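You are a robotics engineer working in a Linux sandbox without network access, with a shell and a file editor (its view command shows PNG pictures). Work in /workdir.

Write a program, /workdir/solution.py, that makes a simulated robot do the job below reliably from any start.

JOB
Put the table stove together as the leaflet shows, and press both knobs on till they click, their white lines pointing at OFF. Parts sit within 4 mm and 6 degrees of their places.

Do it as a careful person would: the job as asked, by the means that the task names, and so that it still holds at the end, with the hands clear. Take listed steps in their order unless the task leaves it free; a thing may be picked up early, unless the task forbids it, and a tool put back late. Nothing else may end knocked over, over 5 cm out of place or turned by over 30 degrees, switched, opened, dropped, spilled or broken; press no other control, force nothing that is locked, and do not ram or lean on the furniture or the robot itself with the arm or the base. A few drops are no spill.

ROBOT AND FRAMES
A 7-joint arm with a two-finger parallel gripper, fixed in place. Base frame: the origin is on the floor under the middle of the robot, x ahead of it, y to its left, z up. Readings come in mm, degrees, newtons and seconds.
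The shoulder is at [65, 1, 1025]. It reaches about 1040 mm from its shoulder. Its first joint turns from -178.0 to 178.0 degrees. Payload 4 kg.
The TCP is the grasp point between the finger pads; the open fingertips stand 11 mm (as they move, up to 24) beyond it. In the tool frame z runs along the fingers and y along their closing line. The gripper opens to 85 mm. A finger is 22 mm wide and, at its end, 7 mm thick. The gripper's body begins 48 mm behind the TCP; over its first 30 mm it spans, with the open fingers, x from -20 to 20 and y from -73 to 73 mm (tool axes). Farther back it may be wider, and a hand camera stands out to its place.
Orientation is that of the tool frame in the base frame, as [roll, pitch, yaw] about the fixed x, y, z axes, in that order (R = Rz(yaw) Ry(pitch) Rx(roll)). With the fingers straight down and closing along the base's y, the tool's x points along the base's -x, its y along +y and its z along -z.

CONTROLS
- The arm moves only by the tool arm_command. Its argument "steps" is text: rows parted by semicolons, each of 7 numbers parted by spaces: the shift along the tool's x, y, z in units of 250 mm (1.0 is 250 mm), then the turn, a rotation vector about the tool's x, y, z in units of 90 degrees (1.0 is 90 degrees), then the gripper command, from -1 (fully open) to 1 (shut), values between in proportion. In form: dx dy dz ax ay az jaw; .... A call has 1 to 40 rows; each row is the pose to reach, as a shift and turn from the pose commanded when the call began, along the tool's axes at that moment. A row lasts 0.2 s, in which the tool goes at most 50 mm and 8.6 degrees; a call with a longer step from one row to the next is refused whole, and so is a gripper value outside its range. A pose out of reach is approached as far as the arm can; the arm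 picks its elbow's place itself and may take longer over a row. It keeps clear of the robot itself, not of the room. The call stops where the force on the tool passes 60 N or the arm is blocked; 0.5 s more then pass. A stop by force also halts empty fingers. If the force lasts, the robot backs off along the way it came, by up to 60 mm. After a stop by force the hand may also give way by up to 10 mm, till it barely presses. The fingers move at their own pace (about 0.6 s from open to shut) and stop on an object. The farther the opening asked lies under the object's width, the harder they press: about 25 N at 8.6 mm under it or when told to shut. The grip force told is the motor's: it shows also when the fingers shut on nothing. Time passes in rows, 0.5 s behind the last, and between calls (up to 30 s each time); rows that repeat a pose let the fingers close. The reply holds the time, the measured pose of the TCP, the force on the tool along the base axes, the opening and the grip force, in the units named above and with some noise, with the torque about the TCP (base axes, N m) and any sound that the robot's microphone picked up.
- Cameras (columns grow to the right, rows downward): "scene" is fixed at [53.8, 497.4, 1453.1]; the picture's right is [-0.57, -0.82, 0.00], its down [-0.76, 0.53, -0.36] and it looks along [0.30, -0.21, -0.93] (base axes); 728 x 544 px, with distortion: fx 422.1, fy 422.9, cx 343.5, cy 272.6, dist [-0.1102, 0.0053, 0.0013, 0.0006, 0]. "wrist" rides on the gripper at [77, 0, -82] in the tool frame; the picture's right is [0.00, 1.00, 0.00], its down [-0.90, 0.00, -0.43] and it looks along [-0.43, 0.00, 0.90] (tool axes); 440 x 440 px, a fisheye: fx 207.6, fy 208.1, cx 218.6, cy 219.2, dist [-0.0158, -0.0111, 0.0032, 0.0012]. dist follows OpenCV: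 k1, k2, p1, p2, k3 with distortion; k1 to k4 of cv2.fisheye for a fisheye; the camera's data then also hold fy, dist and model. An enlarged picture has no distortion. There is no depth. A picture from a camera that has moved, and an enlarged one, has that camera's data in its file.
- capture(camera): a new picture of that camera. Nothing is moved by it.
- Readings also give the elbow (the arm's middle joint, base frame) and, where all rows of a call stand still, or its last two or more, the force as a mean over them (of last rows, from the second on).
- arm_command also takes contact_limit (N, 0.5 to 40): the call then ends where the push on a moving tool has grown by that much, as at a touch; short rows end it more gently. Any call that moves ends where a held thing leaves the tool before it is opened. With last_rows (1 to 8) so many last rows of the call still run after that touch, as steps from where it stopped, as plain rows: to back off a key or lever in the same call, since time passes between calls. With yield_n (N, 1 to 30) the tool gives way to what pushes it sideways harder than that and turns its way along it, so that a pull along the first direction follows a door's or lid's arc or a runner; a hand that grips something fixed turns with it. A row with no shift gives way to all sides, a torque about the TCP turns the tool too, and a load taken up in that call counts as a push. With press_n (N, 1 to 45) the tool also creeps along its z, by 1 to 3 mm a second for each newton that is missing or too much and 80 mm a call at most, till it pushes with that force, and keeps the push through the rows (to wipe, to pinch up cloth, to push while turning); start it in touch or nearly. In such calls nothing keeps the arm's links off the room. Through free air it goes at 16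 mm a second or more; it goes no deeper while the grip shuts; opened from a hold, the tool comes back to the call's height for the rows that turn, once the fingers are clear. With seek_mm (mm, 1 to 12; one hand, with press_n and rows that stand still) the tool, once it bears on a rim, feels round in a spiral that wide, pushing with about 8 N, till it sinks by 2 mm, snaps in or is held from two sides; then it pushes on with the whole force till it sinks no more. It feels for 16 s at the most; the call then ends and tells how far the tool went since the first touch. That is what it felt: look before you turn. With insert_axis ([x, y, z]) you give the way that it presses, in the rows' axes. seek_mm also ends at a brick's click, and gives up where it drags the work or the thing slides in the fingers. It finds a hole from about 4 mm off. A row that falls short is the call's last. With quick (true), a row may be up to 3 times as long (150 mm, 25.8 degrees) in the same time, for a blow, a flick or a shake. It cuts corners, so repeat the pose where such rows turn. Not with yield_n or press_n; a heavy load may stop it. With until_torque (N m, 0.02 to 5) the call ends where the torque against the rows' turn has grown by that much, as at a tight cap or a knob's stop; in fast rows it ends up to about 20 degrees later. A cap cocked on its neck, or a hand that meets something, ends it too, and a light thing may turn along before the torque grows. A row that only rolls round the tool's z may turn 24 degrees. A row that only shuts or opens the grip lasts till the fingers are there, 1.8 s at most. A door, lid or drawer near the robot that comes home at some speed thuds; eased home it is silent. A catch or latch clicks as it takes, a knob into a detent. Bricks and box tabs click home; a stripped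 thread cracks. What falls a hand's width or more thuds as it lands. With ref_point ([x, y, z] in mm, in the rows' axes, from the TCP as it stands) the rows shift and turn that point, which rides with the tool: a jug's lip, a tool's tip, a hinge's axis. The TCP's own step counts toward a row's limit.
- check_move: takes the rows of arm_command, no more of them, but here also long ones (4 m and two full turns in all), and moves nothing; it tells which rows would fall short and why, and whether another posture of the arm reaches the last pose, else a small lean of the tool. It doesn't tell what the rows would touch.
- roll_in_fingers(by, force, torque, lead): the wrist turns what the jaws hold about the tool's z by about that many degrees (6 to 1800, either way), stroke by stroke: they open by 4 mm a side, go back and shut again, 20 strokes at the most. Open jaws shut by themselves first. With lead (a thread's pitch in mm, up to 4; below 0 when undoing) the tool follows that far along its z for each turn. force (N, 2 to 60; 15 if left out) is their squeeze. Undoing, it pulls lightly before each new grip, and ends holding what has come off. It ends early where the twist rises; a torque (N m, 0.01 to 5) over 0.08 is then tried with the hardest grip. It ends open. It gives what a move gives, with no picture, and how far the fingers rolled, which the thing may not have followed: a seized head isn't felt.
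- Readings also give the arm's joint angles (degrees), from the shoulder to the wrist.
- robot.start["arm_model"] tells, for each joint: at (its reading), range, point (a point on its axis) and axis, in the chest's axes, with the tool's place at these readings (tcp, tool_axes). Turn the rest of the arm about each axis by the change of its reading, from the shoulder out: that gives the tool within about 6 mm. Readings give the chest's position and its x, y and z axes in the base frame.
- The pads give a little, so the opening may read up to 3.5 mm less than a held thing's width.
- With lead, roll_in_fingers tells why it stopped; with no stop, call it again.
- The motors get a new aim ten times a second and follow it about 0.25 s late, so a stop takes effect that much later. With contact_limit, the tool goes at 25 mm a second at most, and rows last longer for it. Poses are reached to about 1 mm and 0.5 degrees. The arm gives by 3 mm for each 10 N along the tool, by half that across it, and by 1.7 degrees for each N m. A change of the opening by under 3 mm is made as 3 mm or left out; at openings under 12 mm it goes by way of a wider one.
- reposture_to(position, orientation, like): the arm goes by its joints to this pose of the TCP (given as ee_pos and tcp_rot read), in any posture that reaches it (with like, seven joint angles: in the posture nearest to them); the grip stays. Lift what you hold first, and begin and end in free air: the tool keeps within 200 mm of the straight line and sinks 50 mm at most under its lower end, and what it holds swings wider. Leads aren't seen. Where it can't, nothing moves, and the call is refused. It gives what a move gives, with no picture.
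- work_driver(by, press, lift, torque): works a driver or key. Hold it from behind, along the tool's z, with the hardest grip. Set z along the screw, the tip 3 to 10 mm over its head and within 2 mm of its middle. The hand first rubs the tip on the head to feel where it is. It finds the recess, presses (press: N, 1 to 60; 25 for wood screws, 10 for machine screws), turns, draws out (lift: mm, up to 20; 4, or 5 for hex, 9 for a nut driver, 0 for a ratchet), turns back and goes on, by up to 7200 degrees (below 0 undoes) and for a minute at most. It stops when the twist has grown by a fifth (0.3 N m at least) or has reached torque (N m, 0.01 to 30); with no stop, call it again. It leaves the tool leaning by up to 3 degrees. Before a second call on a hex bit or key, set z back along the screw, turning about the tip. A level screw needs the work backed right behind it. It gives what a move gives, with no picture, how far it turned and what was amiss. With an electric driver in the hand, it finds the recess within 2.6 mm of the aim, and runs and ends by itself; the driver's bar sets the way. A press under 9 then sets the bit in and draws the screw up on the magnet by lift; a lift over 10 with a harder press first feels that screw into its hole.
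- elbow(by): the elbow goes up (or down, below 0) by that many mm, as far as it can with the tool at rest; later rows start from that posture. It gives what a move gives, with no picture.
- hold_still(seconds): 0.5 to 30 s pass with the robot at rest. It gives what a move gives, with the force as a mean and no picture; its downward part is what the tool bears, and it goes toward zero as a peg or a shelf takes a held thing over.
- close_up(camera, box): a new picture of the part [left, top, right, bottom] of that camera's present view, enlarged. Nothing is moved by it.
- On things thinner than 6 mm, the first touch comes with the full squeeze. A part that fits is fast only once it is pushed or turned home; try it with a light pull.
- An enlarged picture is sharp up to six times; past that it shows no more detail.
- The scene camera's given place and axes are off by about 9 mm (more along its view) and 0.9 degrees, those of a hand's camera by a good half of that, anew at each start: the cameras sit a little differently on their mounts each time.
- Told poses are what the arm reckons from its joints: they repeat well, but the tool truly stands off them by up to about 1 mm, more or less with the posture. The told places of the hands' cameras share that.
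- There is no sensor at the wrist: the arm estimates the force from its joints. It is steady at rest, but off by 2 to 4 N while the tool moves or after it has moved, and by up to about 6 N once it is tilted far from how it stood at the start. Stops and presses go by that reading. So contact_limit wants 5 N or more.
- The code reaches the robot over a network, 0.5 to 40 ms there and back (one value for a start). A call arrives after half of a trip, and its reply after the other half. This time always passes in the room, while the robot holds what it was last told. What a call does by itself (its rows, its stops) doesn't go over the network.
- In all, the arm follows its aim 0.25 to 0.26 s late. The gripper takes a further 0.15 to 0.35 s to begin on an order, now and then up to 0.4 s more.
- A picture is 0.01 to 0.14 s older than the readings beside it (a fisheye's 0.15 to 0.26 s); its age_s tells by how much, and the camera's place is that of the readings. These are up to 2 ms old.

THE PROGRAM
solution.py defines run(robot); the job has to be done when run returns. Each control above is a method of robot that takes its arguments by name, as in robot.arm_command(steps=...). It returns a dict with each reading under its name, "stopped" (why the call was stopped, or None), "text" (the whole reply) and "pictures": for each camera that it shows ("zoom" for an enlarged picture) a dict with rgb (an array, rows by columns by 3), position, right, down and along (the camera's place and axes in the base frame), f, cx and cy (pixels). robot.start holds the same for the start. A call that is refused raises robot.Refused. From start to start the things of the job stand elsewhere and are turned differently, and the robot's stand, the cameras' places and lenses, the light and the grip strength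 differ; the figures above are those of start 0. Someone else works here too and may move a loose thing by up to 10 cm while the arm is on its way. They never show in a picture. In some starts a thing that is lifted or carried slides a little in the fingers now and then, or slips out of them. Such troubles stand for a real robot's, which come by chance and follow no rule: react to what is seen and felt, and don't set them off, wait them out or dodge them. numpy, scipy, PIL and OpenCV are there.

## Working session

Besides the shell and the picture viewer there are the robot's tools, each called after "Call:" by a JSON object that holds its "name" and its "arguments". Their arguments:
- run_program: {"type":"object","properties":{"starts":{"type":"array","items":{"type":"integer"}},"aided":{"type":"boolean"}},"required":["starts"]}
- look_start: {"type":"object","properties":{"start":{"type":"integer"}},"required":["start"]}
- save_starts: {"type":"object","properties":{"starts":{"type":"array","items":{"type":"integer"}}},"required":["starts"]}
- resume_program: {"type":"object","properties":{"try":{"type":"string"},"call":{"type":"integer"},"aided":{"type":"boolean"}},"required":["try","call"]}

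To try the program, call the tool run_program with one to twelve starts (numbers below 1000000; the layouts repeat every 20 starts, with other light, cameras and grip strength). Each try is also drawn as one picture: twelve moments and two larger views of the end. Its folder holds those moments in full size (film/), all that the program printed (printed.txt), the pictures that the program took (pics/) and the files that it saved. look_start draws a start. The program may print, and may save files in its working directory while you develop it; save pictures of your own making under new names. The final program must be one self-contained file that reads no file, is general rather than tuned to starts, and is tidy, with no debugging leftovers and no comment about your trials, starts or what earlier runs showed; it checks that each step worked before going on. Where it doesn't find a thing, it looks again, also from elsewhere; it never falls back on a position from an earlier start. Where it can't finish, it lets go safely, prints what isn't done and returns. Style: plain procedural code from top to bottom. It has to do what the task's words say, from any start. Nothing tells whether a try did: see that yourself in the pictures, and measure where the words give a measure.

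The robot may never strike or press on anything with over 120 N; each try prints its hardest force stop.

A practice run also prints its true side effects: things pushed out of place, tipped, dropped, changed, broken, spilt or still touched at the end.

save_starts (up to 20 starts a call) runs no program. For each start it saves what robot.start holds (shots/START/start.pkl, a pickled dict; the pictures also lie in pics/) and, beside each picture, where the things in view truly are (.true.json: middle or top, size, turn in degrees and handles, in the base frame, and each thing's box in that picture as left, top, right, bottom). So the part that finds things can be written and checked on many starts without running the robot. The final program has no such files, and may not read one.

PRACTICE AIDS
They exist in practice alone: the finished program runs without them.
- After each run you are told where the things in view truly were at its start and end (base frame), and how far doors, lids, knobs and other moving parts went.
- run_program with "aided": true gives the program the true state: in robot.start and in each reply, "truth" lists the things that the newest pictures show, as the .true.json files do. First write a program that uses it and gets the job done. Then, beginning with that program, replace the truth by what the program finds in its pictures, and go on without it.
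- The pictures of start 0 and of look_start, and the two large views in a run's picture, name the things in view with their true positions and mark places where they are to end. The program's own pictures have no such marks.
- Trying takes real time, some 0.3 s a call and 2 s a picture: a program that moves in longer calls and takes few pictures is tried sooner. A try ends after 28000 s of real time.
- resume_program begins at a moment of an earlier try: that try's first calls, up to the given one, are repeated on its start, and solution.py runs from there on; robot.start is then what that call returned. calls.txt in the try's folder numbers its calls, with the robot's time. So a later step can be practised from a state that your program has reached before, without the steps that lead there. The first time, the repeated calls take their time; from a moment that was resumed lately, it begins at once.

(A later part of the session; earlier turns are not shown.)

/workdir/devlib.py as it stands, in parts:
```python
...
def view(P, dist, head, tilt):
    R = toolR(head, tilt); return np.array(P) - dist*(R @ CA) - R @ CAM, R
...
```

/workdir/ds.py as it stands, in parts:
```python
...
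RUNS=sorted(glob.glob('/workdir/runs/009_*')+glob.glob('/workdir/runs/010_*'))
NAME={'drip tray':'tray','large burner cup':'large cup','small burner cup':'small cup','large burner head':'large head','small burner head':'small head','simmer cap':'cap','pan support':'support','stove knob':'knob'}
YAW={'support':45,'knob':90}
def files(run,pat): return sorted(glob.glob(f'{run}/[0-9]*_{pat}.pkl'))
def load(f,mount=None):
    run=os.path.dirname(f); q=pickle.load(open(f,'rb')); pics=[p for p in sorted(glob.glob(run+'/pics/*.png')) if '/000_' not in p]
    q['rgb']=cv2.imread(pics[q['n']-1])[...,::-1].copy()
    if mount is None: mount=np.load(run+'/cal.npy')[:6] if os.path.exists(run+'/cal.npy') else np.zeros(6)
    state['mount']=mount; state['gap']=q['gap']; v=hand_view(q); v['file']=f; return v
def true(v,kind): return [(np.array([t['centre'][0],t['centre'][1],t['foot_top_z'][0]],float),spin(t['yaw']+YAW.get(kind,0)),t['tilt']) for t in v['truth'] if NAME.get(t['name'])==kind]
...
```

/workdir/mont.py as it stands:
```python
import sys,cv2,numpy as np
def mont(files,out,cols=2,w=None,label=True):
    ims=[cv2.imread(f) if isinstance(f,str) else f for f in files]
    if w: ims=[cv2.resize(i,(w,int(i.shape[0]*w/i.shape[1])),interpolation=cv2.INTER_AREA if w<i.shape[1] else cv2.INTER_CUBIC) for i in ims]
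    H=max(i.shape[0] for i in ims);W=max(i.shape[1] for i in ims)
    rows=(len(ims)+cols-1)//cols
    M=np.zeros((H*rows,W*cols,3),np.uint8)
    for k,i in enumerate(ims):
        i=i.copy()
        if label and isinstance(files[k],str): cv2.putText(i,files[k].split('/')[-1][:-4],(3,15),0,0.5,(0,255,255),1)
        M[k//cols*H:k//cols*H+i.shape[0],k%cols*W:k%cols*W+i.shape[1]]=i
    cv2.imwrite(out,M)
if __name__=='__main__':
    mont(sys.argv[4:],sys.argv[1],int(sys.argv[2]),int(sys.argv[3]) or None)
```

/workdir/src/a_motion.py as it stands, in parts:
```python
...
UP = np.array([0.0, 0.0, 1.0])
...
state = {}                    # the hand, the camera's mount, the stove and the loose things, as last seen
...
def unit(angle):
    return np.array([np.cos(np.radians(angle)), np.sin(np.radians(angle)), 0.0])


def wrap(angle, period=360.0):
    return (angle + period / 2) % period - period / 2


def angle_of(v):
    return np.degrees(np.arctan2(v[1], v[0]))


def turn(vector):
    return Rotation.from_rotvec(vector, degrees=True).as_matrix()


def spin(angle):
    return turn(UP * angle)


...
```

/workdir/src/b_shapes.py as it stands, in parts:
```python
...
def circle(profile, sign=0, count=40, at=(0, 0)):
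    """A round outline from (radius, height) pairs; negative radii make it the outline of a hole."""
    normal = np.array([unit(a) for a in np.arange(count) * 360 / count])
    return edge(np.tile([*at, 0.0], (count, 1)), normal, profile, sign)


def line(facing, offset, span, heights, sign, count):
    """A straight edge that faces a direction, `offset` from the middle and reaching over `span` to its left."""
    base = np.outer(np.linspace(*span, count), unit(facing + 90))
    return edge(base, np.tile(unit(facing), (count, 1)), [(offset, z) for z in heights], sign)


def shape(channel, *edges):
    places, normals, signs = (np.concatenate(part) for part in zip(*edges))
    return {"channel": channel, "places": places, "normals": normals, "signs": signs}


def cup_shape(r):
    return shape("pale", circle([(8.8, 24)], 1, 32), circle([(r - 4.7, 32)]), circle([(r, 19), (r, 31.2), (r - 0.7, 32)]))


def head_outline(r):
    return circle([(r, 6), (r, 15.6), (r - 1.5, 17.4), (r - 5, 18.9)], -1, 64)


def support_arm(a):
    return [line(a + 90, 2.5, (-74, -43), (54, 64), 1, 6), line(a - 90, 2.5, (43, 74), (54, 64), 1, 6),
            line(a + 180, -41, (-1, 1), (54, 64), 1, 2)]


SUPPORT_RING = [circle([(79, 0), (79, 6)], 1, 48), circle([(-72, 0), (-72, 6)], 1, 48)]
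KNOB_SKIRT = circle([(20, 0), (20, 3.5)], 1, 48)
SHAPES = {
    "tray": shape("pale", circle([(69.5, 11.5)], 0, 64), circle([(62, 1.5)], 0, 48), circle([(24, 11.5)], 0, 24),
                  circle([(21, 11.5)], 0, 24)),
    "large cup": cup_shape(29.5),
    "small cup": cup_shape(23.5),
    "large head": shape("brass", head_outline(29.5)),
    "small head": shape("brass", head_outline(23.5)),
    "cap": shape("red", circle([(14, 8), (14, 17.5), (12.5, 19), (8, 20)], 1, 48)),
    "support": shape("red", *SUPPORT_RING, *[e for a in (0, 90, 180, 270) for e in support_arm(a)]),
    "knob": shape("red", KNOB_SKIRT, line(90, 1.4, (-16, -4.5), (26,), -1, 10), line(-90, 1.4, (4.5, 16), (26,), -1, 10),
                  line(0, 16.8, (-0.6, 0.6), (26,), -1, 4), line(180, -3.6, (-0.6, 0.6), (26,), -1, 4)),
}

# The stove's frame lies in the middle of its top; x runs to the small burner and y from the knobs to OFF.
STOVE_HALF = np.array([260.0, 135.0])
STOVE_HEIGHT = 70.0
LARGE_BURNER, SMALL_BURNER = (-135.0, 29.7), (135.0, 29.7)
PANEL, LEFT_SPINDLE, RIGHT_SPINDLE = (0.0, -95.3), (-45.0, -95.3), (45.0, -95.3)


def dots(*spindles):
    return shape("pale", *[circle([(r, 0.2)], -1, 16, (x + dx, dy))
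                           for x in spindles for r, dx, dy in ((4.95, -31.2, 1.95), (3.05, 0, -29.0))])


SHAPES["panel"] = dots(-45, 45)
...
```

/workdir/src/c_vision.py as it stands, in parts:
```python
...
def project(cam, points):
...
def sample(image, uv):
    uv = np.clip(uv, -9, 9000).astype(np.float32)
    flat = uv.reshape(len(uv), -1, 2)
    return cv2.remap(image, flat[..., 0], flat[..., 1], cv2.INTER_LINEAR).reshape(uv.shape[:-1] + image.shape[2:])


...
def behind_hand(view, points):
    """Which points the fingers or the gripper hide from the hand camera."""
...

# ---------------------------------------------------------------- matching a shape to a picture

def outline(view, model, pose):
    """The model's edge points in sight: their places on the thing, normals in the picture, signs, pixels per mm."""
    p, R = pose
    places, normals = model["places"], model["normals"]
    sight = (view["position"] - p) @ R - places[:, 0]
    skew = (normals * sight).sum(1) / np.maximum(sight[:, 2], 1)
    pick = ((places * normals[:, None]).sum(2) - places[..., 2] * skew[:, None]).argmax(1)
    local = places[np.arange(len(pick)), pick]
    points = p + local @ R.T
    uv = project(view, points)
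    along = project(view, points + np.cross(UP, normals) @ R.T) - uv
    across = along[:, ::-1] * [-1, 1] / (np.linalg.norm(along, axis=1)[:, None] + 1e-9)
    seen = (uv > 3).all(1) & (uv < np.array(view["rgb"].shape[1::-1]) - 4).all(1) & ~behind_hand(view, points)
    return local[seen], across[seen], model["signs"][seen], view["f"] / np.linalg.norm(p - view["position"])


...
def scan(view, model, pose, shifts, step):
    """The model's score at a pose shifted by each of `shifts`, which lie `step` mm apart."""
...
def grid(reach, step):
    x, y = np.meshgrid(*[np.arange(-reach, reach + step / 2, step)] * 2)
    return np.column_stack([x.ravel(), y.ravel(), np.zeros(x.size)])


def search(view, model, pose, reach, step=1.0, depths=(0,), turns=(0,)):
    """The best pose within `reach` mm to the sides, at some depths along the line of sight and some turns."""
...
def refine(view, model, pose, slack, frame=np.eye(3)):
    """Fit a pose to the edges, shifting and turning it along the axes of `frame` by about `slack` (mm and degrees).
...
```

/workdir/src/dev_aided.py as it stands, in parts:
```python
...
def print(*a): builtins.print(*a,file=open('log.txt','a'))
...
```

View /workdir/v/m.png

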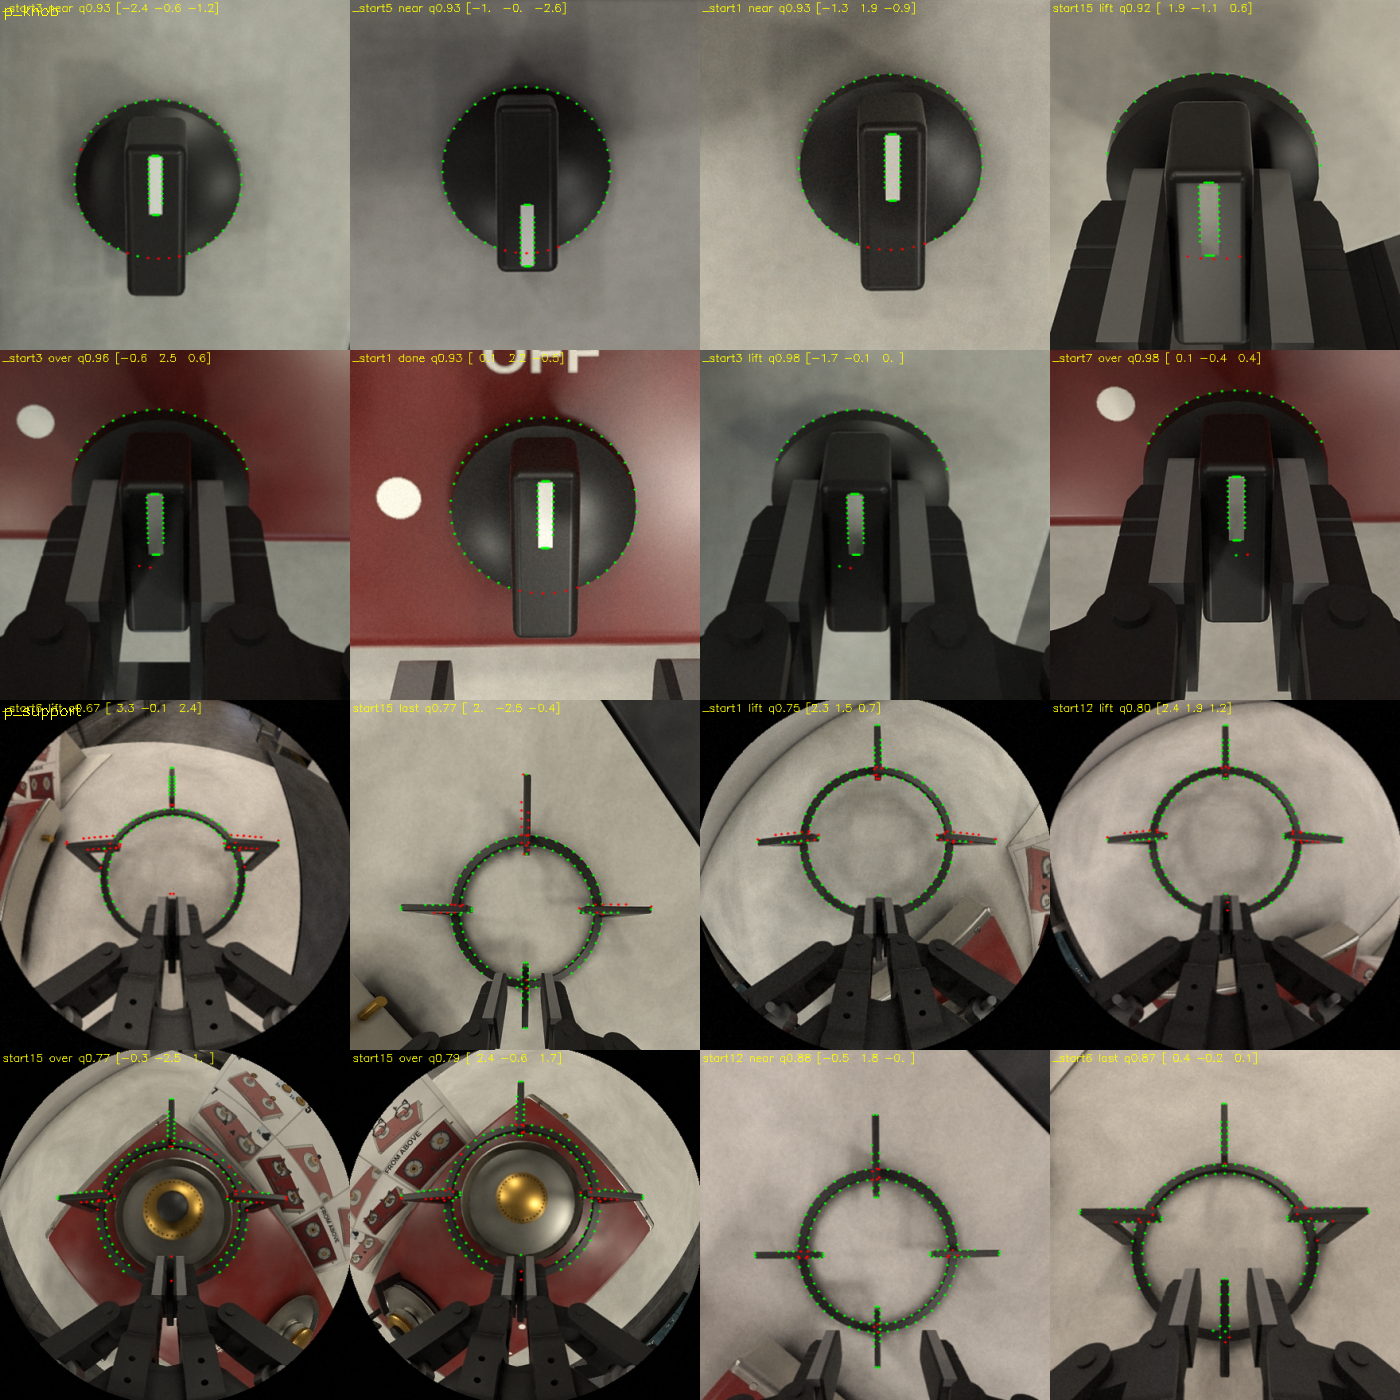

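```bash
cd /workdir && python3 - <<'E'
s=open('src/b_shapes.py').read()
i=s.index("def cup_shape"); j=s.index("# The stove's frame")
s=s[:i]+'''def cup_shape(r):
    return shape("pale", circle([(8.85, 24.5)], 1, 48), circle([(r - 5.1, 31.15)], 0, 32),
                 circle([(r - 4.1, 32.15)], 0, 32), circle([(r, 31.6)], 0, 32))


def head_shape(r):
    ports = [circle([(0.72, 17)], 1, 4, unit(a)[:2] * (r - 3.4)) for a in range(0, 360, 10)]
    return shape("red", circle([(r, 14.8)], 0, 48), *ports)


def support_arm(a):
    return [line(a + 90, 2.4, (-70, -45), (56, 63.3), 1, 6), line(a - 90, 2.4, (45, 70), (56, 63.3), 1, 6),
            line(a, 89.9, (-1, 1), (63.3,), 1, 2)]


SUPPORT_RING = [circle([(79.6, 0), (79.6, 6)], 1, 48), circle([(-72.6, 0), (-72.6, 6)], 1, 48)]
KNOB_SKIRT = circle([(19.9, -0.3), (19.9, 2.9)], 1, 48)
KNOB_LINE = [line(90, 1.4, (-15, -4), (26.1,), -1, 10), line(-90, 1.4, (4, 15), (26.1,), -1, 10),
             line(0, 16.25, (-0.6, 0.6), (26.1,), -1, 6), line(180, -2.8, (-0.6, 0.6), (26.1,), -1, 6)]
SHAPES = {
    "tray": shape("pale", circle([(69.9, 12.5)], 0, 48), circle([(68.3, 12.1)], 0, 48), circle([(62.8, 2.1)], 0, 48),
                  circle([(24.5, 11.9)], 0, 24), circle([(21, 12.3)], 0, 24)),
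    "large cup": cup_shape(29.5),
    "small cup": cup_shape(23.5),
    "large head": head_shape(29.5),
    "small head": head_shape(23.5),
    "cap": shape("red", circle([(14, 7.6), (14, 16.7)], 1, 64)),
    "support": shape("red", *SUPPORT_RING, *[e for a in (0, 90, 180, 270) for e in support_arm(a)]),
    "knob": shape("red", KNOB_SKIRT, *KNOB_LINE),
}
FROM_AFAR = {
    "support": shape("red", *SUPPORT_RING),
    "tray": shape("pale", circle([(69.2, 12.3)], 0, 40), circle([(62.8, 2.1)], 0, 40), circle([(22.5, 12)], 0, 16)),
    "large head": shape("brass", circle([(29.5, 14.8)], -1, 32), circle([(-10, 18)], -1, 8)),
    "small head": shape("brass", circle([(23.5, 14.8)], -1, 32)),
    "large cup": shape("pale", circle([(8.85, 24.5)], 1, 24), circle([(24.9, 31.5)], 0, 24), circle([(29.5, 31.6)], 0, 16)),
    "small cup": shape("pale", circle([(8.85, 24.5)], 1, 24), circle([(18.9, 31.5)], 0, 24), circle([(23.5, 31.6)], 0, 16)),
    "knob": shape("red", circle([(19.9, 0), (19.9, 2.9)], 1, 32)),
    "cap": shape("red", circle([(14, 7.6), (14, 16.7)], 1, 32)),
}

'''+s[j:]
open('src/b_shapes.py','w').write(s)
s=open('src/c_vision.py').read()
s=s.replace('''# ---------------------------------------------------------------- matching''','''def behind_stove(view, points):
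    """Which points the stove's body hides."""
    p, R = state["stove"]
    eye, points = (view["position"] - p) @ R, (points - p) @ R
    crossing = eye + (points - eye) * eye[2] / np.maximum(eye[2] - points[:, 2:], 1)
    return (points[:, 2] < -10) & (abs(crossing[:, :2]) < STOVE_HALF + 1).all(1)


# ---------------------------------------------------------------- matching''')
s=s.replace('''- 4).all(1) & ~behind_hand(view, points)
''','''- 4).all(1)
    seen &= ~behind_hand(view, points) & ~behind_stove(view, points)
''')
open('src/c_vision.py','w').write(s)
s=open('ds.py').read()
s=s.replace("    state['mount']=mount;","    if os.path.exists(run+'/cal.npy'): c=np.load(run+'/cal.npy'); state['stove']=(c[6:9],spin(c[9]))\n    state['mount']=mount;")
open('ds.py','w').write(s)
E
cat > t_hand.py <<'E'
from ds import *
import sys
INV={v:k for k,v in NAME.items()}
for kind in sys.argv[1].split(','):
    m=SHAPES[kind]; E=[]
    for run in RUNS:
      for tag in ('lift','over'):
        for f in files(run,tag+'_'+INV[kind].replace(' ','_')):
            v=load(f); T=true(v,kind)
            if not T: continue
            c,H=v['hand']; p,R,tilt=min(T,key=lambda t:np.linalg.norm(t[0]-c))
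            if np.linalg.norm((p-c))>120: continue
            poses=[(p+H@[dx,0,dz],turn(H[:,1]*a)@R) for dx in (0,) for dz in (0,) for a in (0,)]
            pose=search(v,m,(p,R),3,0.7,depths=(-2,0,2),turns=np.arange(0,10,1.5) if 'head' in kind else (0,))
            pose,q=refine(v,m,pose,np.array([3,3,3,1,4,3 if kind in YAW or 'head' in kind else 1e-3]),H)
            t=np.degrees(np.cross(UP,pose[1][:,2])@H); e=[*((pose[0]-p)@H),*t[:2],q]
            if tilt>1: print('  ',f[-45:],tilt,np.array(e))
            else: E.append(e)
    E=np.array(E); print(kind,len(E),np.median(E,0),E.std(0),'max tilt',abs(E[:,3:5]).max(0))
E
(python3 t_hand.py "tray,large cup,small cup,support" &  python3 t_hand.py "large head,small head,knob,cap"; wait)
```

```text
large head 32 [-0.23  0.11 -0.34  0.06 -0.13  0.88] [0.67 0.97 0.64 0.18 0.28 0.05] max tilt [0.53 0.96]
small head 32 [ 0.2   0.29 -0.46 -0.11  0.    0.9 ] [0.67 1.04 0.68 0.4  0.2  0.04] max tilt [0.98 0.47]
   rkdir/runs/009_start5/085_over_stove_knob.pkl 3 [-1.27 -0.22 -0.66 -0.28 -1.04  0.97]
knob 59 [-0.16  0.08 -0.49 -0.02 -0.28  0.96] [0.77 0.92 0.62 0.32 0.38 0.02] max tilt [0.83 1.33]
   kdir/runs/010_start12/068_lift_simmer_cap.pkl 2 [-0.6  -1.36 -0.73 -0.17  0.02  1.  ]
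   kdir/runs/010_start12/070_over_simmer_cap.pkl 2 [-0.54 -1.55 -0.3  -0.08 -0.36  0.9 ]
cap 28 [-0.54  0.04 -0.04  0.01 -0.16  0.87] [1.13 0.84 1.37 0.07 0.76 0.21] max tilt [0.19 2.73]
tray 64 [ 0.18  0.04 -0.23  0.04  0.03  0.92] [0.74 0.91 0.8  0.3  0.36 0.04] max tilt [0.73 0.83]
   uns/009_start14/039_over_large_burner_cup.pkl 2 [-0.78  0.08 -1.26  0.11  1.48  0.89]
   runs/010_start3/044_lift_large_burner_cup.pkl 2 [-1.51 -1.75 -1.33  1.02 -1.03  0.95]
large cup 30 [ 0.12  0.1  -0.03  0.13  0.21  0.94] [0.65 0.96 0.65 0.3  0.31 0.02] max tilt [0.83 0.79]
small cup 32 [ 0.2   0.16 -0.2  -0.06  0.24  0.96] [0.63 0.95 0.54 0.42 0.29 0.02] max tilt [1.14 1.02]
   dir/runs/010_start16/080_over_pan_support.pkl 2 [-1.21 -0.33 -3.58 -0.   -2.03  0.85]
   kdir/runs/010_start8/076_over_pan_support.pkl 7 [-1.58 -0.76 -5.04  1.   -0.56  0.36]
support 58 [ 0.42 -0.37 -0.5   0.17  0.08  0.82] [1.02 1.02 0.83 0.31 0.42 0.03] max tilt [0.87 1.66]
```

```bash
cd /workdir && cat > t_surv.py <<'E'
from ds import *
import sys,time
RAD={'support':85,'tray':70,'large head':30,'small head':24,'large cup':30,'small cup':24,'knob':20,'cap':14}
def spot(view,centre,reach):
    found=[]
    for tile in centre+grid(reach,50):
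        if np.linalg.norm(tile-centre)>reach+25 or (abs((tile-state['stove'][0])@state['stove'][1])[:2]<STOVE_HALF-15).all(): continue
        for kind,model in FROM_AFAR.items():
            shifts=grid(25,2.5); s=scan(view,model,(tile,np.eye(3)),shifts,2.5)
            if s.max()>0.2:
                p=tile+shifts[s.argmax()]; shifts=grid(3,1); s=scan(view,model,(p,np.eye(3)),shifts,1); found.append((s.max(),kind,p+shifts[s.argmax()]))
    out=[]
    for s,kind,p in sorted(found,key=lambda f:-f[0]):
        if all(np.linalg.norm(p-q)>0.8*(RAD[kind]+RAD[k]) for _,k,q in out): out.append((s,kind,p))
    return out
TP={k:[] for k in RAD}; FP={k:[] for k in RAD}; pat=sys.argv[1]; reach=float(sys.argv[2]); t0=time.time(); n=0
for run in RUNS:
    for f in files(run,pat)[::int(sys.argv[3])]:
        v=load(f); n+=1
        c=v['position']+v['along']*(v['position'][2]-740)/-v['along'][2]; c[2]=state['stove'][0][2]-70
        out=spot(v,c,reach); T=[(k,p) for k in RAD for p,R,t in true(v,k) if p[2]<745]
        for s,k,p in out:
            if not any(k==kk and np.linalg.norm(p-q)<6 for kk,q in T):
                FP[k].append(round(s,2))
                if s>0.45: print('FP',f[-40:],k,round(s,2),(p-state['stove'][0])@state['stove'][1],[kk for kk,q in T if np.linalg.norm(p-q)<40])
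        for k,q in T:
            if np.linalg.norm(q-c)<reach:
                vis=len(outline(v,FROM_AFAR[k],(q,np.eye(3)))[0])/len(FROM_AFAR[k]['signs'])
                if vis>0.8:
                    s=[s for s,kk,p in out if kk==k and np.linalg.norm(p-q)<6]; TP[k].append(round(s[0],2) if s else 0)
                    if not s: print('MISS',f[-40:],k,vis,round(np.linalg.norm(q-c)))
for k in RAD: print(k,len(TP[k]),'true',np.sort(TP[k])[:5],np.median(TP[k]) if TP[k] else '','false',np.sort(FP[k])[::-1][:5])
print((time.time()-t0)/n)
E
(python3 t_surv.py survey 450 1 > v/a.txt &  python3 t_surv.py 'wide_*' 150 1 > v/b.txt; wait); cat v/a.txt | tail -30; tail -40 v/b.txt
```

```text
FP /workdir/runs/010_start13/001_survey.pkl tray 0.49 [-382.36  121.99  -70.  ] ['support']
FP /workdir/runs/010_start13/001_survey.pkl tray 0.48 [438.88  58.96 -70.  ] ['support']
MISS /workdir/runs/010_start13/001_survey.pkl tray 1.0 438
FP /workdir/runs/010_start15/001_survey.pkl large head 0.77 [-138.6  -249.16  -70.  ] ['large head']
FP /workdir/runs/010_start15/001_survey.pkl large cup 0.61 [-218.47 -230.8   -70.  ] ['large cup']
FP /workdir/runs/010_start15/001_survey.pkl tray 0.58 [ 379.97 -145.89  -70.  ] ['tray']
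FP /workdir/runs/010_start15/001_survey.pkl tray 0.51 [-397.48 -201.43  -70.  ] ['tray']
FP /workdir/runs/010_start15/001_survey.pkl small cup 0.45 [ 56.87 216.91 -70.  ] []
MISS /workdir/runs/010_start15/001_survey.pkl tray 1.0 400
MISS /workdir/runs/010_start15/001_survey.pkl tray 1.0 386
MISS /workdir/runs/010_start15/001_survey.pkl large head 1.0 166
MISS /workdir/runs/010_start15/001_survey.pkl large cup 0.96875 228
FP /workdir/runs/010_start2/001_survey.pkl knob 0.48 [-280.27 -271.55  -70.  ] ['large cup']
FP /workdir/runs/010_start2/001_survey.pkl cap 0.47 [-101.99  304.27  -70.  ] []
FP /workdir/runs/010_start3/001_survey.pkl tray 0.52 [ 463.98 -143.01  -70.  ] ['tray']
FP /workdir/runs/010_start3/001_survey.pkl tray 0.48 [-402.03  103.48  -70.  ] ['support']
FP /workdir/runs/010_start6/001_survey.pkl cap 0.55 [-82.02 327.08 -70.  ] []
FP /workdir/runs/010_start6/001_survey.pkl tray 0.53 [ 447.64 -249.67  -70.  ] ['tray']
FP /workdir/runs/010_start6/001_survey.pkl tray 0.51 [433.56  66.63 -70.  ] ['support']
FP /workdir/runs/010_start8/001_survey.pkl tray 0.54 [ 428.4  -113.67  -70.  ] ['tray']
MISS /workdir/runs/010_start8/001_survey.pkl tray 1.0 441
support 4 true [0.   0.7  0.7  0.71] 0.7 false [0.68]
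tray 21 true [0. 0. 0. 0. 0.] 0.46 false [0.6  0.6  0.58 0.58 0.57]
large head 12 true [0.   0.74 0.75 0.76 0.77] 0.77 false [0.77]
small head 13 true [0.   0.   0.75 0.76 0.76] 0.78 false [0.78 0.75]
large cup 10 true [0.   0.55 0.6  0.6  0.61] 0.615 false [0.61 0.41 0.4  0.38 0.38]
small cup 14 true [0.56 0.58 0.59 0.6  0.6 ] 0.62 false [0.45 0.42 0.4  0.39 0.39]
knob 30 true [0.73 0.74 0.75 0.75 0.76] 0.775 false [0.48 0.45 0.43 0.42 0.42]
cap 14 true [0.8  0.8  0.81 0.82 0.82] 0.825 false [0.57 0.55 0.54 0.47 0.39]
2.2101117968559265
FP 09_start0/047_wide_large_burner_head.pkl cap 0.54 [  51.11 -208.82  -70.  ] ['knob']
FP /runs/009_start0/075_wide_stove_knob.pkl knob 0.51 [ -73.86 -321.12  -70.  ] []
FP 09_start11/035_wide_large_burner_cup.pkl large head 0.52 [-219.5  -198.12  -70.  ] ['large head']
FP 9_start11/053_wide_small_burner_head.pkl cap 0.51 [  31.07 -203.2   -70.  ] ['knob']
FP runs/009_start11/059_wide_simmer_cap.pkl cap 0.46 [   7.68 -216.8   -70.  ] ['knob']
FP /runs/009_start5/075_wide_stove_knob.pkl cap 0.47 [ 91.1 197.7 -70. ] ['knob']
FP /runs/009_start5/075_wide_stove_knob.pkl knob 0.47 [-21.86 363.57 -70.  ] []
FP /runs/010_start1/089_wide_stove_knob.pkl cap 0.51 [  72.05 -208.67  -70.  ] ['knob']
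FP 0_start10/058_wide_small_burner_head.pkl cap 0.54 [ -19.3  -234.06  -70.  ] ['knob']
FP 10_start12/044_wide_small_burner_cup.pkl cap 0.49 [  97.54 -236.57  -70.  ] ['knob']
FP runs/010_start13/065_wide_simmer_cap.pkl cap 0.56 [  52.63 -199.63  -70.  ] ['knob']
FP runs/010_start15/088_wide_stove_knob.pkl knob 0.49 [   4.53 -376.    -70.  ] []
FP /runs/010_start17/030_wide_drip_tray.pkl cap 0.45 [ 237.04 -192.05  -70.  ] ['small cup']
FP 10_start17/044_wide_small_burner_cup.pkl cap 0.54 [  90.36 -247.49  -70.  ] ['knob']
FP runs/010_start17/065_wide_simmer_cap.pkl cap 0.59 [  76.69 -243.46  -70.  ] ['knob']
FP 10_start2/058_wide_small_burner_head.pkl cap 0.51 [  41.54 -248.52  -70.  ] ['knob']
FP /runs/010_start2/086_wide_stove_knob.pkl knob 0.46 [ 115.5 -375.2  -70. ] []
FP 010_start3/041_wide_large_burner_cup.pkl large head 0.61 [-173.13 -188.12  -70.  ] ['large head']
FP /runs/010_start3/088_wide_stove_knob.pkl knob 0.45 [  -3.08 -298.06  -70.  ] []
FP 010_start6/037_wide_large_burner_cup.pkl knob 0.5 [-143.32 -336.95  -70.  ] []
FP 010_start7/044_wide_small_burner_cup.pkl cap 0.46 [ 125.94 -233.07  -70.  ] ['knob']
support 28 true [0.72 0.73 0.73 0.73 0.73] 0.75 false [0.25]
tray 33 true [0.58 0.61 0.62 0.62 0.62] 0.65 false [0.31 0.29 0.29 0.27 0.27]
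large head 31 true [0.63 0.63 0.63 0.64 0.64] 0.73 false [0.61 0.52]
small head 31 true [0.72 0.72 0.72 0.73 0.73] 0.75 false [0.39]
large cup 19 true [0.57 0.58 0.58 0.58 0.59] 0.62 false [0.28 0.25 0.25 0.25 0.25]
small cup 17 true [0.61 0.64 0.65 0.65 0.65] 0.66 false [0.39 0.39 0.38 0.38 0.38]
knob 84 true [0.5  0.53 0.55 0.56 0.57] 0.7 false [0.51 0.5  0.49 0.47 0.46]
cap 34 true [0.34 0.54 0.77 0.77 0.77] 0.8 false [0.59 0.56 0.54 0.54 0.54]
0.4286533196767171
```

```bash
cd /workdir && cat > t_s2.py <<'E'
exec(open('t_surv.py').read().split('TP={')[0])
ims=[]
for name,pat,reach in [('start15','survey',450),('start13','survey',450),('start17','wide_simmer_cap',150),('start2','wide_small_burner_head',150)]:
    run=[r for r in RUNS if r.endswith(name)][0]; v=load(files(run,pat)[0])
    c=v['position']+v['along']*(v['position'][2]-740)/-v['along'][2]; c[2]=state['stove'][0][2]-70
    im=cv2.resize(v['rgb'][...,::-1],None,fx=2,fy=2,interpolation=cv2.INTER_CUBIC)
    for s,k,p in spot(v,c,reach):
        if s>0.42:
            u=project(v,p)*2; cv2.putText(im,f'{k} {s:.2f}',(int(u[0])-20,int(u[1])-22),0,.45,(0,255,255),1)
            for u in project(v,p+outline(v,FROM_AFAR[k],(p,np.eye(3)))[0])*2+.5: cv2.circle(im,(int(u[0]),int(u[1])),1,(0,255,0),-1)
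            T=true(v,k)
            if T: print(name,k,round(s,2),min([p-q for q,_,_ in T],key=np.linalg.norm))
    ims.append(im)
mont(ims,'v/m.png',2)
E
python3 t_s2.py
```

```text
start15 cap 0.84 [0.96 4.07 0.89]
start15 small head 0.8 [-2.54  4.57  0.89]
start15 knob 0.8 [-0.54  4.57  0.89]
start15 knob 0.78 [-0.54  4.57  0.89]
start15 large head 0.77 [2.46 6.07 0.89]
start15 support 0.7 [-2.54 -0.93  0.89]
start15 large cup 0.61 [0.46 7.57 0.89]
start15 tray 0.58 [-6.54  4.07  0.89]
start15 small cup 0.55 [-2.54  5.07  0.89]
start15 tray 0.51 [5.46 8.57 0.89]
start15 small cup 0.45 [274.96 436.57   0.89]
start13 cap 0.81 [-0.76  3.03 -0.21]
start13 knob 0.77 [-0.26  2.03 -0.21]
start13 knob 0.76 [-0.26  2.03 -0.21]
start13 small head 0.75 [-2.26  3.53 -0.21]
start13 large head 0.75 [ 0.74  2.03 -0.21]
start13 large cup 0.6 [-1.26  3.03 -0.21]
start13 small cup 0.58 [-1.76  1.03 -0.21]
start13 tray 0.55 [-7.26  5.53 -0.21]
start13 tray 0.52 [ 2.74  0.03 -0.21]
start13 tray 0.49 [242.24 190.03  -0.21]
start13 tray 0.48 [138.74 152.03  -0.21]
start17 cap 0.78 [-0.7   0.03  0.02]
start17 knob 0.61 [-0.7  -0.47  0.02]
start17 cap 0.59 [ 13.3  -83.47   0.02]
start2 small head 0.74 [1.09 2.45 0.53]
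start2 knob 0.7 [1.59 1.45 0.53]
start2 cap 0.51 [ 71.09 -66.55   0.53]
```

View /workdir/v/m.png

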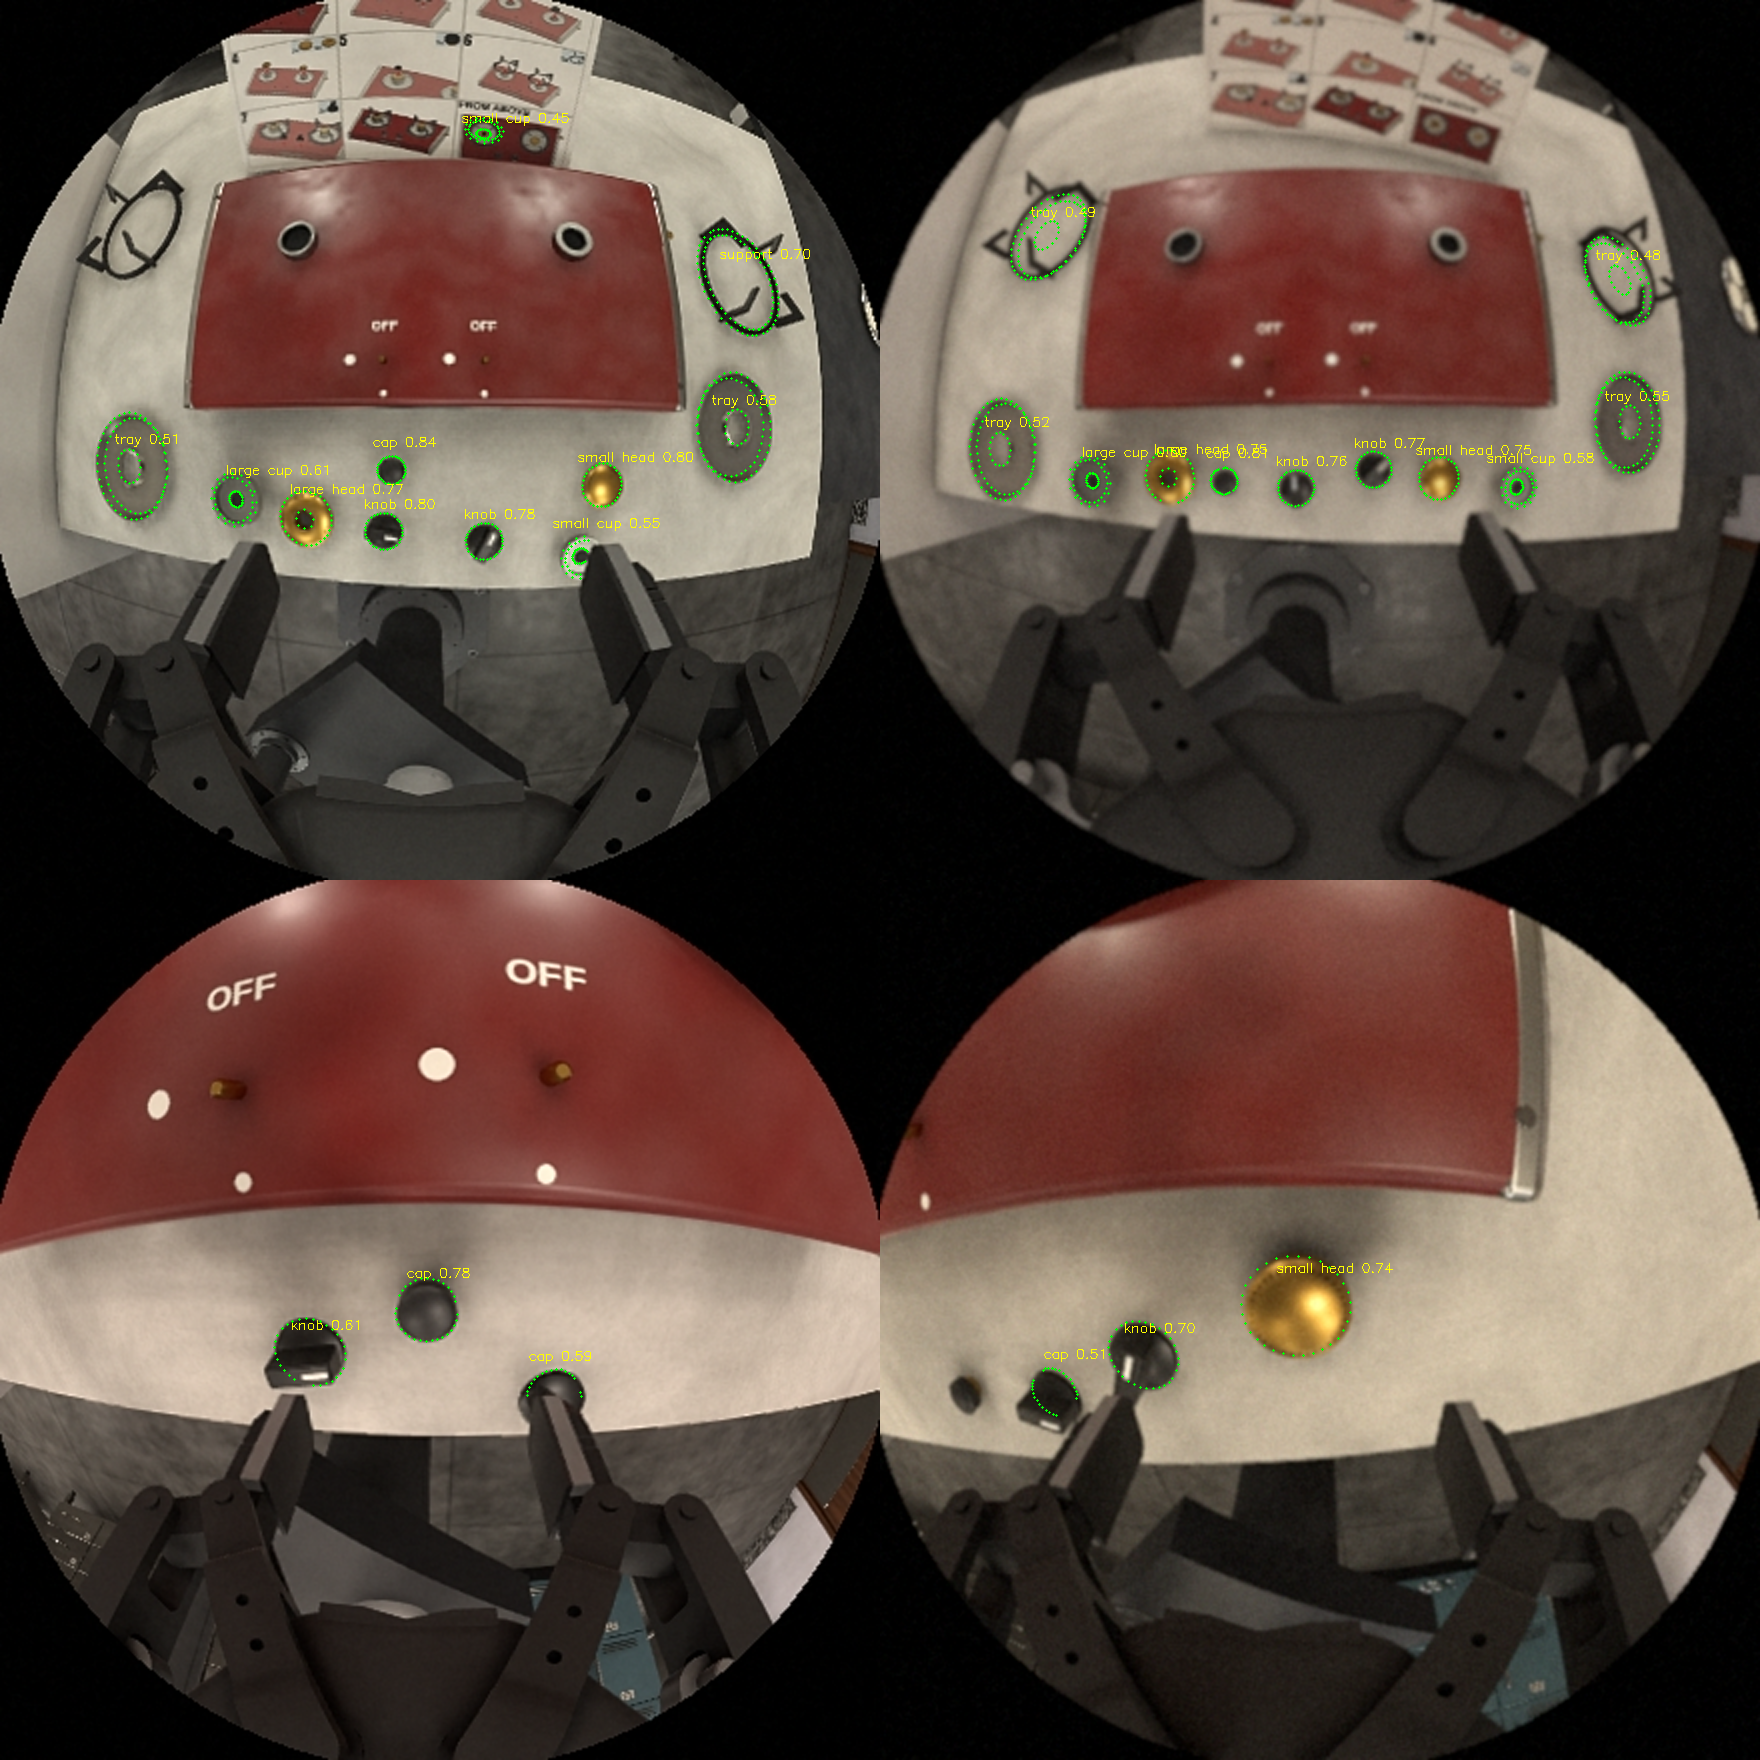

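```bash
cd /workdir && grep -h -A0 "MOVED" runs/0{09,10}_*/log.txt | cut -c1-200; grep -h "heard" runs/009_start14/calls.txt | head -3 | cut -c1-400; sed -n 1,6p runs/009_start14/calls.txt | cut -c1-300; python3 - <<'E'
import pickle
d=pickle.load(open('/workdir/shots/0/start.pkl','rb'))
for k,p in d['pictures'].items(): print(k,{a:(b if a!='rgb' else b.shape) for a,b in p.items()})
E
```

```text
   MOVED ('small burner head', 0) [398.0, 235.0, 749.0] [393.0, 234.0, 749.0] -29.0 -30.0 0 at 061_lost_small_burner_head
--
   MOVED ('drip tray', 0) [92.0, 587.0, 746.0] [158.0, 655.0, 746.0] 26.0 25.0 0 at 025_last_drip_tray
--
   MOVED ('simmer cap', 0) [400.0, 221.0, 749.0] [371.0, 161.0, 749.0] -104.0 -111.0 0 at 067_last_simmer_cap
--
   MOVED ('pan support', 1) [828.0, 237.0, 772.0] [735.0, 202.0, 772.0] 154.0 156.0 0 at 078_wide_pan_support
--
   MOVED ('large burner cup', 0) [123.0, 487.0, 756.0] [115.0, 563.0, 756.0] -61.0 -57.0 0 at 039_last_large_burner_cup
1 4.5 s arm_command
2 5.5 s arm_command
3 6.5 s hold_still
4 6.5 s capture
5 6.6 s close_up
6 6.6 s close_up
scene {'position': array([  53.8,  497.4, 1453.1]), 'right': array([-0.5727, -0.8198,  0.    ]), 'down': array([-0.7644,  0.534 , -0.3613]), 'along': array([ 0.2962, -0.2069, -0.9324]), 'f': 422.1, 'cx': 343.5, 'cy': 272.6, 'fy': 422.9, 'dist': array([-0.1102,  0.0053,  0.0013,  0.0006,  0.    ]), 'model': 'radial', 'age_s': 0.016, 'rgb': (544, 728, 3)}
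wrist {'position': array([ -57.7,  375.1, 1196.7]), 'right': array([-2.e-04,  1.e+00, -1.e-03]), 'down': array([9.022e-01, 7.000e-04, 4.312e-01]), 'along': array([ 4.312e-01, -9.000e-04, -9.022e-01]), 'f': 207.6, 'cx': 218.6, 'cy': 219.2, 'fy': 208.1, 'dist': array([-0.0158, -0.0111,  0.0032,  0.0012]), 'model': 'fisheye', 'age_s': 0.229, 'rgb': (440, 440, 3)}grep: runs/009_*/log.txt: No such file or directory
```

```bash
cd /workdir && cat > t_red.py <<'E'
from ds import *
def red_patches(view, z, step=4.0):
    """The red patches that a picture shows at this height, largest first: middle, direction and size of each."""
    points = UP * z + grid(1100, step)
    sight = points - view["position"]
    r, g, b = sample(view["rgb"], project(view, points).reshape(-1, int(len(points) ** 0.5), 2)).reshape(-1, 3).T + 5.0
    red = (r > 1.5 * g) & (g < 1.3 * b) & (sight @ view["along"] > 0.45 * np.linalg.norm(sight, axis=1))
    mask = red.astype(np.uint8).reshape(int(len(points) ** 0.5), -1)
    m0=mask.copy()
    mask = cv2.morphologyEx(mask, cv2.MORPH_OPEN, cv2.getStructuringElement(cv2.MORPH_ELLIPSE, (11, 11)))
    count, labels, stats, _ = cv2.connectedComponentsWithStats(mask)
    patches = []
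    for label in sorted(range(1, count), key=lambda k: -stats[k, cv2.CC_STAT_AREA])[:3]:
        middle, size, angle = cv2.minAreaRect(points[labels.ravel() == label, :2].astype(np.float32))
        patches.append((np.array([*middle, z]), angle + 90 * (size[1] > size[0]), np.sort(size)[::-1]+step))
    return patches,m0*100+mask*155
ims=[]
for s in range(20):
    d=pickle.load(open(f'/workdir/shots/{s}/start.pkl','rb')); v=d['pictures']['scene']; T=json.load(open(glob.glob(f'/workdir/shots/{s}/**/*scene.true.json',recursive=True)[0]))
    T=T if isinstance(T,list) else T['things']; st=[t for t in T if t['name']=='table stove'][0]
    P,m=red_patches(v,800); print(s,[(np.round(p[:2]-st['centre'][:2]).tolist(),round(wrap(a-st['yaw'],180)),sz.round().tolist()) for p,a,sz in P]); ims.append(cv2.cvtColor(m[180:,180:],cv2.COLOR_GRAY2BGR))
for run in RUNS[:10]:
    v=load(files(run,'survey')[0]); P,m=red_patches(v,810); st=state['stove']; print(run[-7:],[(np.round(p[:2]-st[0][:2]).tolist(),round(wrap(a-angle_of(st[1][:,0]),180),1),sz.round().tolist()) for p,a,sz in P]); ims.append(cv2.cvtColor(m[180:,180:],cv2.COLOR_GRAY2BGR))
mont(ims,'v/m.png',6,260)
E
python3 t_red.py
```

```text
0 [([-3.0, -8.0], 1, [505.0, 276.0])]
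1 [([-15.0, 0.0], 0, [515.0, 278.0])]
2 [([14.0, -14.0], -1, [523.0, 282.0])]
3 [([-9.0, 5.0], 0, [496.0, 267.0]), ([283.0, 327.0], 0, [58.0, 55.0])]
4 [([-4.0, 4.0], 1, [499.0, 271.0]), ([355.0, 304.0], -15, [101.0, 76.0])]
5 [([-36.0, 13.0], 0, [520.0, 338.0]), ([171.0, -3.0], -23, [183.0, 83.0])]
6 [([-2.0, 10.0], 0, [503.0, 273.0]), ([206.0, 369.0], -20, [61.0, 51.0])]
7 [([-20.0, 10.0], 0, [494.0, 267.0])]
8 [([2.0, 17.0], 1, [502.0, 278.0]), ([404.0, 343.0], -18, [105.0, 84.0])]
9 [([-6.0, 29.0], 1, [519.0, 363.0]), ([235.0, 632.0], 46, [44.0, 24.0])]
10 [([-5.0, 10.0], 1, [504.0, 273.0])]
11 [([10.0, 62.0], 11, [559.0, 374.0]), ([16.0, -177.0], 0, [191.0, 75.0]), ([439.0, 682.0], 45, [52.0, 36.0])]
12 [([9.0, -4.0], 0, [524.0, 280.0]), ([204.0, 310.0], 4, [61.0, 44.0])]
13 [([-12.0, 1.0], 1, [514.0, 279.0])]
14 [([-1.0, 6.0], 0, [499.0, 267.0])]
15 [([-39.0, 33.0], 1, [513.0, 347.0]), ([187.0, 618.0], 43, [52.0, 48.0])]
16 [([-8.0, 8.0], 0, [501.0, 271.0])]
17 [([-13.0, 7.0], -1, [515.0, 305.0]), ([280.0, 638.0], -24, [164.0, 85.0]), ([312.0, 30.0], -46, [48.0, 44.0])]
18 [([-5.0, 19.0], 0, [504.0, 275.0]), ([128.0, 416.0], -88, [63.0, 63.0])]
19 [([12.0, 2.0], 1, [510.0, 284.0]), ([180.0, 506.0], -6, [118.0, 80.0]), ([310.0, 392.0], -39, [52.0, 52.0])]
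_start0 [([-3.0, -1.0], np.float64(0.1), [496.0, 266.0]), ([314.0, 450.0], np.float64(-12.4), [92.0, 63.0])]
start11 [([-3.0, -2.0], np.float64(0.2), [497.0, 268.0]), ([225.0, 482.0], np.float64(-18.9), [152.0, 104.0]), ([368.0, 349.0], np.float64(89.6), [61.0, 58.0])]
start14 [([-2.0, -1.0], np.float64(-0.1), [498.0, 268.0]), ([393.0, 356.0], np.float64(-1.3), [49.0, 44.0])]
_start5 [([-1.0, -2.0], np.float64(0.1), [499.0, 269.0]), ([230.0, 519.0], np.float64(-2.3), [92.0, 83.0])]
_start1 [([-3.0, -1.0], np.float64(0.3), [499.0, 268.0])]
start10 [([-4.0, -2.0], np.float64(0.1), [498.0, 268.0])]
start12 [([-2.0, 0.0], np.float64(0.1), [500.0, 270.0]), ([255.0, 461.0], np.float64(4.5), [151.0, 106.0])]
start13 [([-4.0, -2.0], np.float64(0.3), [499.0, 267.0]), ([450.0, 327.0], np.float64(-62.1), [59.0, 47.0])]
start15 [([-3.0, 2.0], np.float64(0.2), [501.0, 269.0]), ([178.0, 520.0], np.float64(88.8), [72.0, 72.0])]
start16 [([-3.0, -2.0], np.float64(0.0), [497.0, 267.0]), ([233.0, 494.0], np.float64(7.4), [123.0, 89.0])]
```

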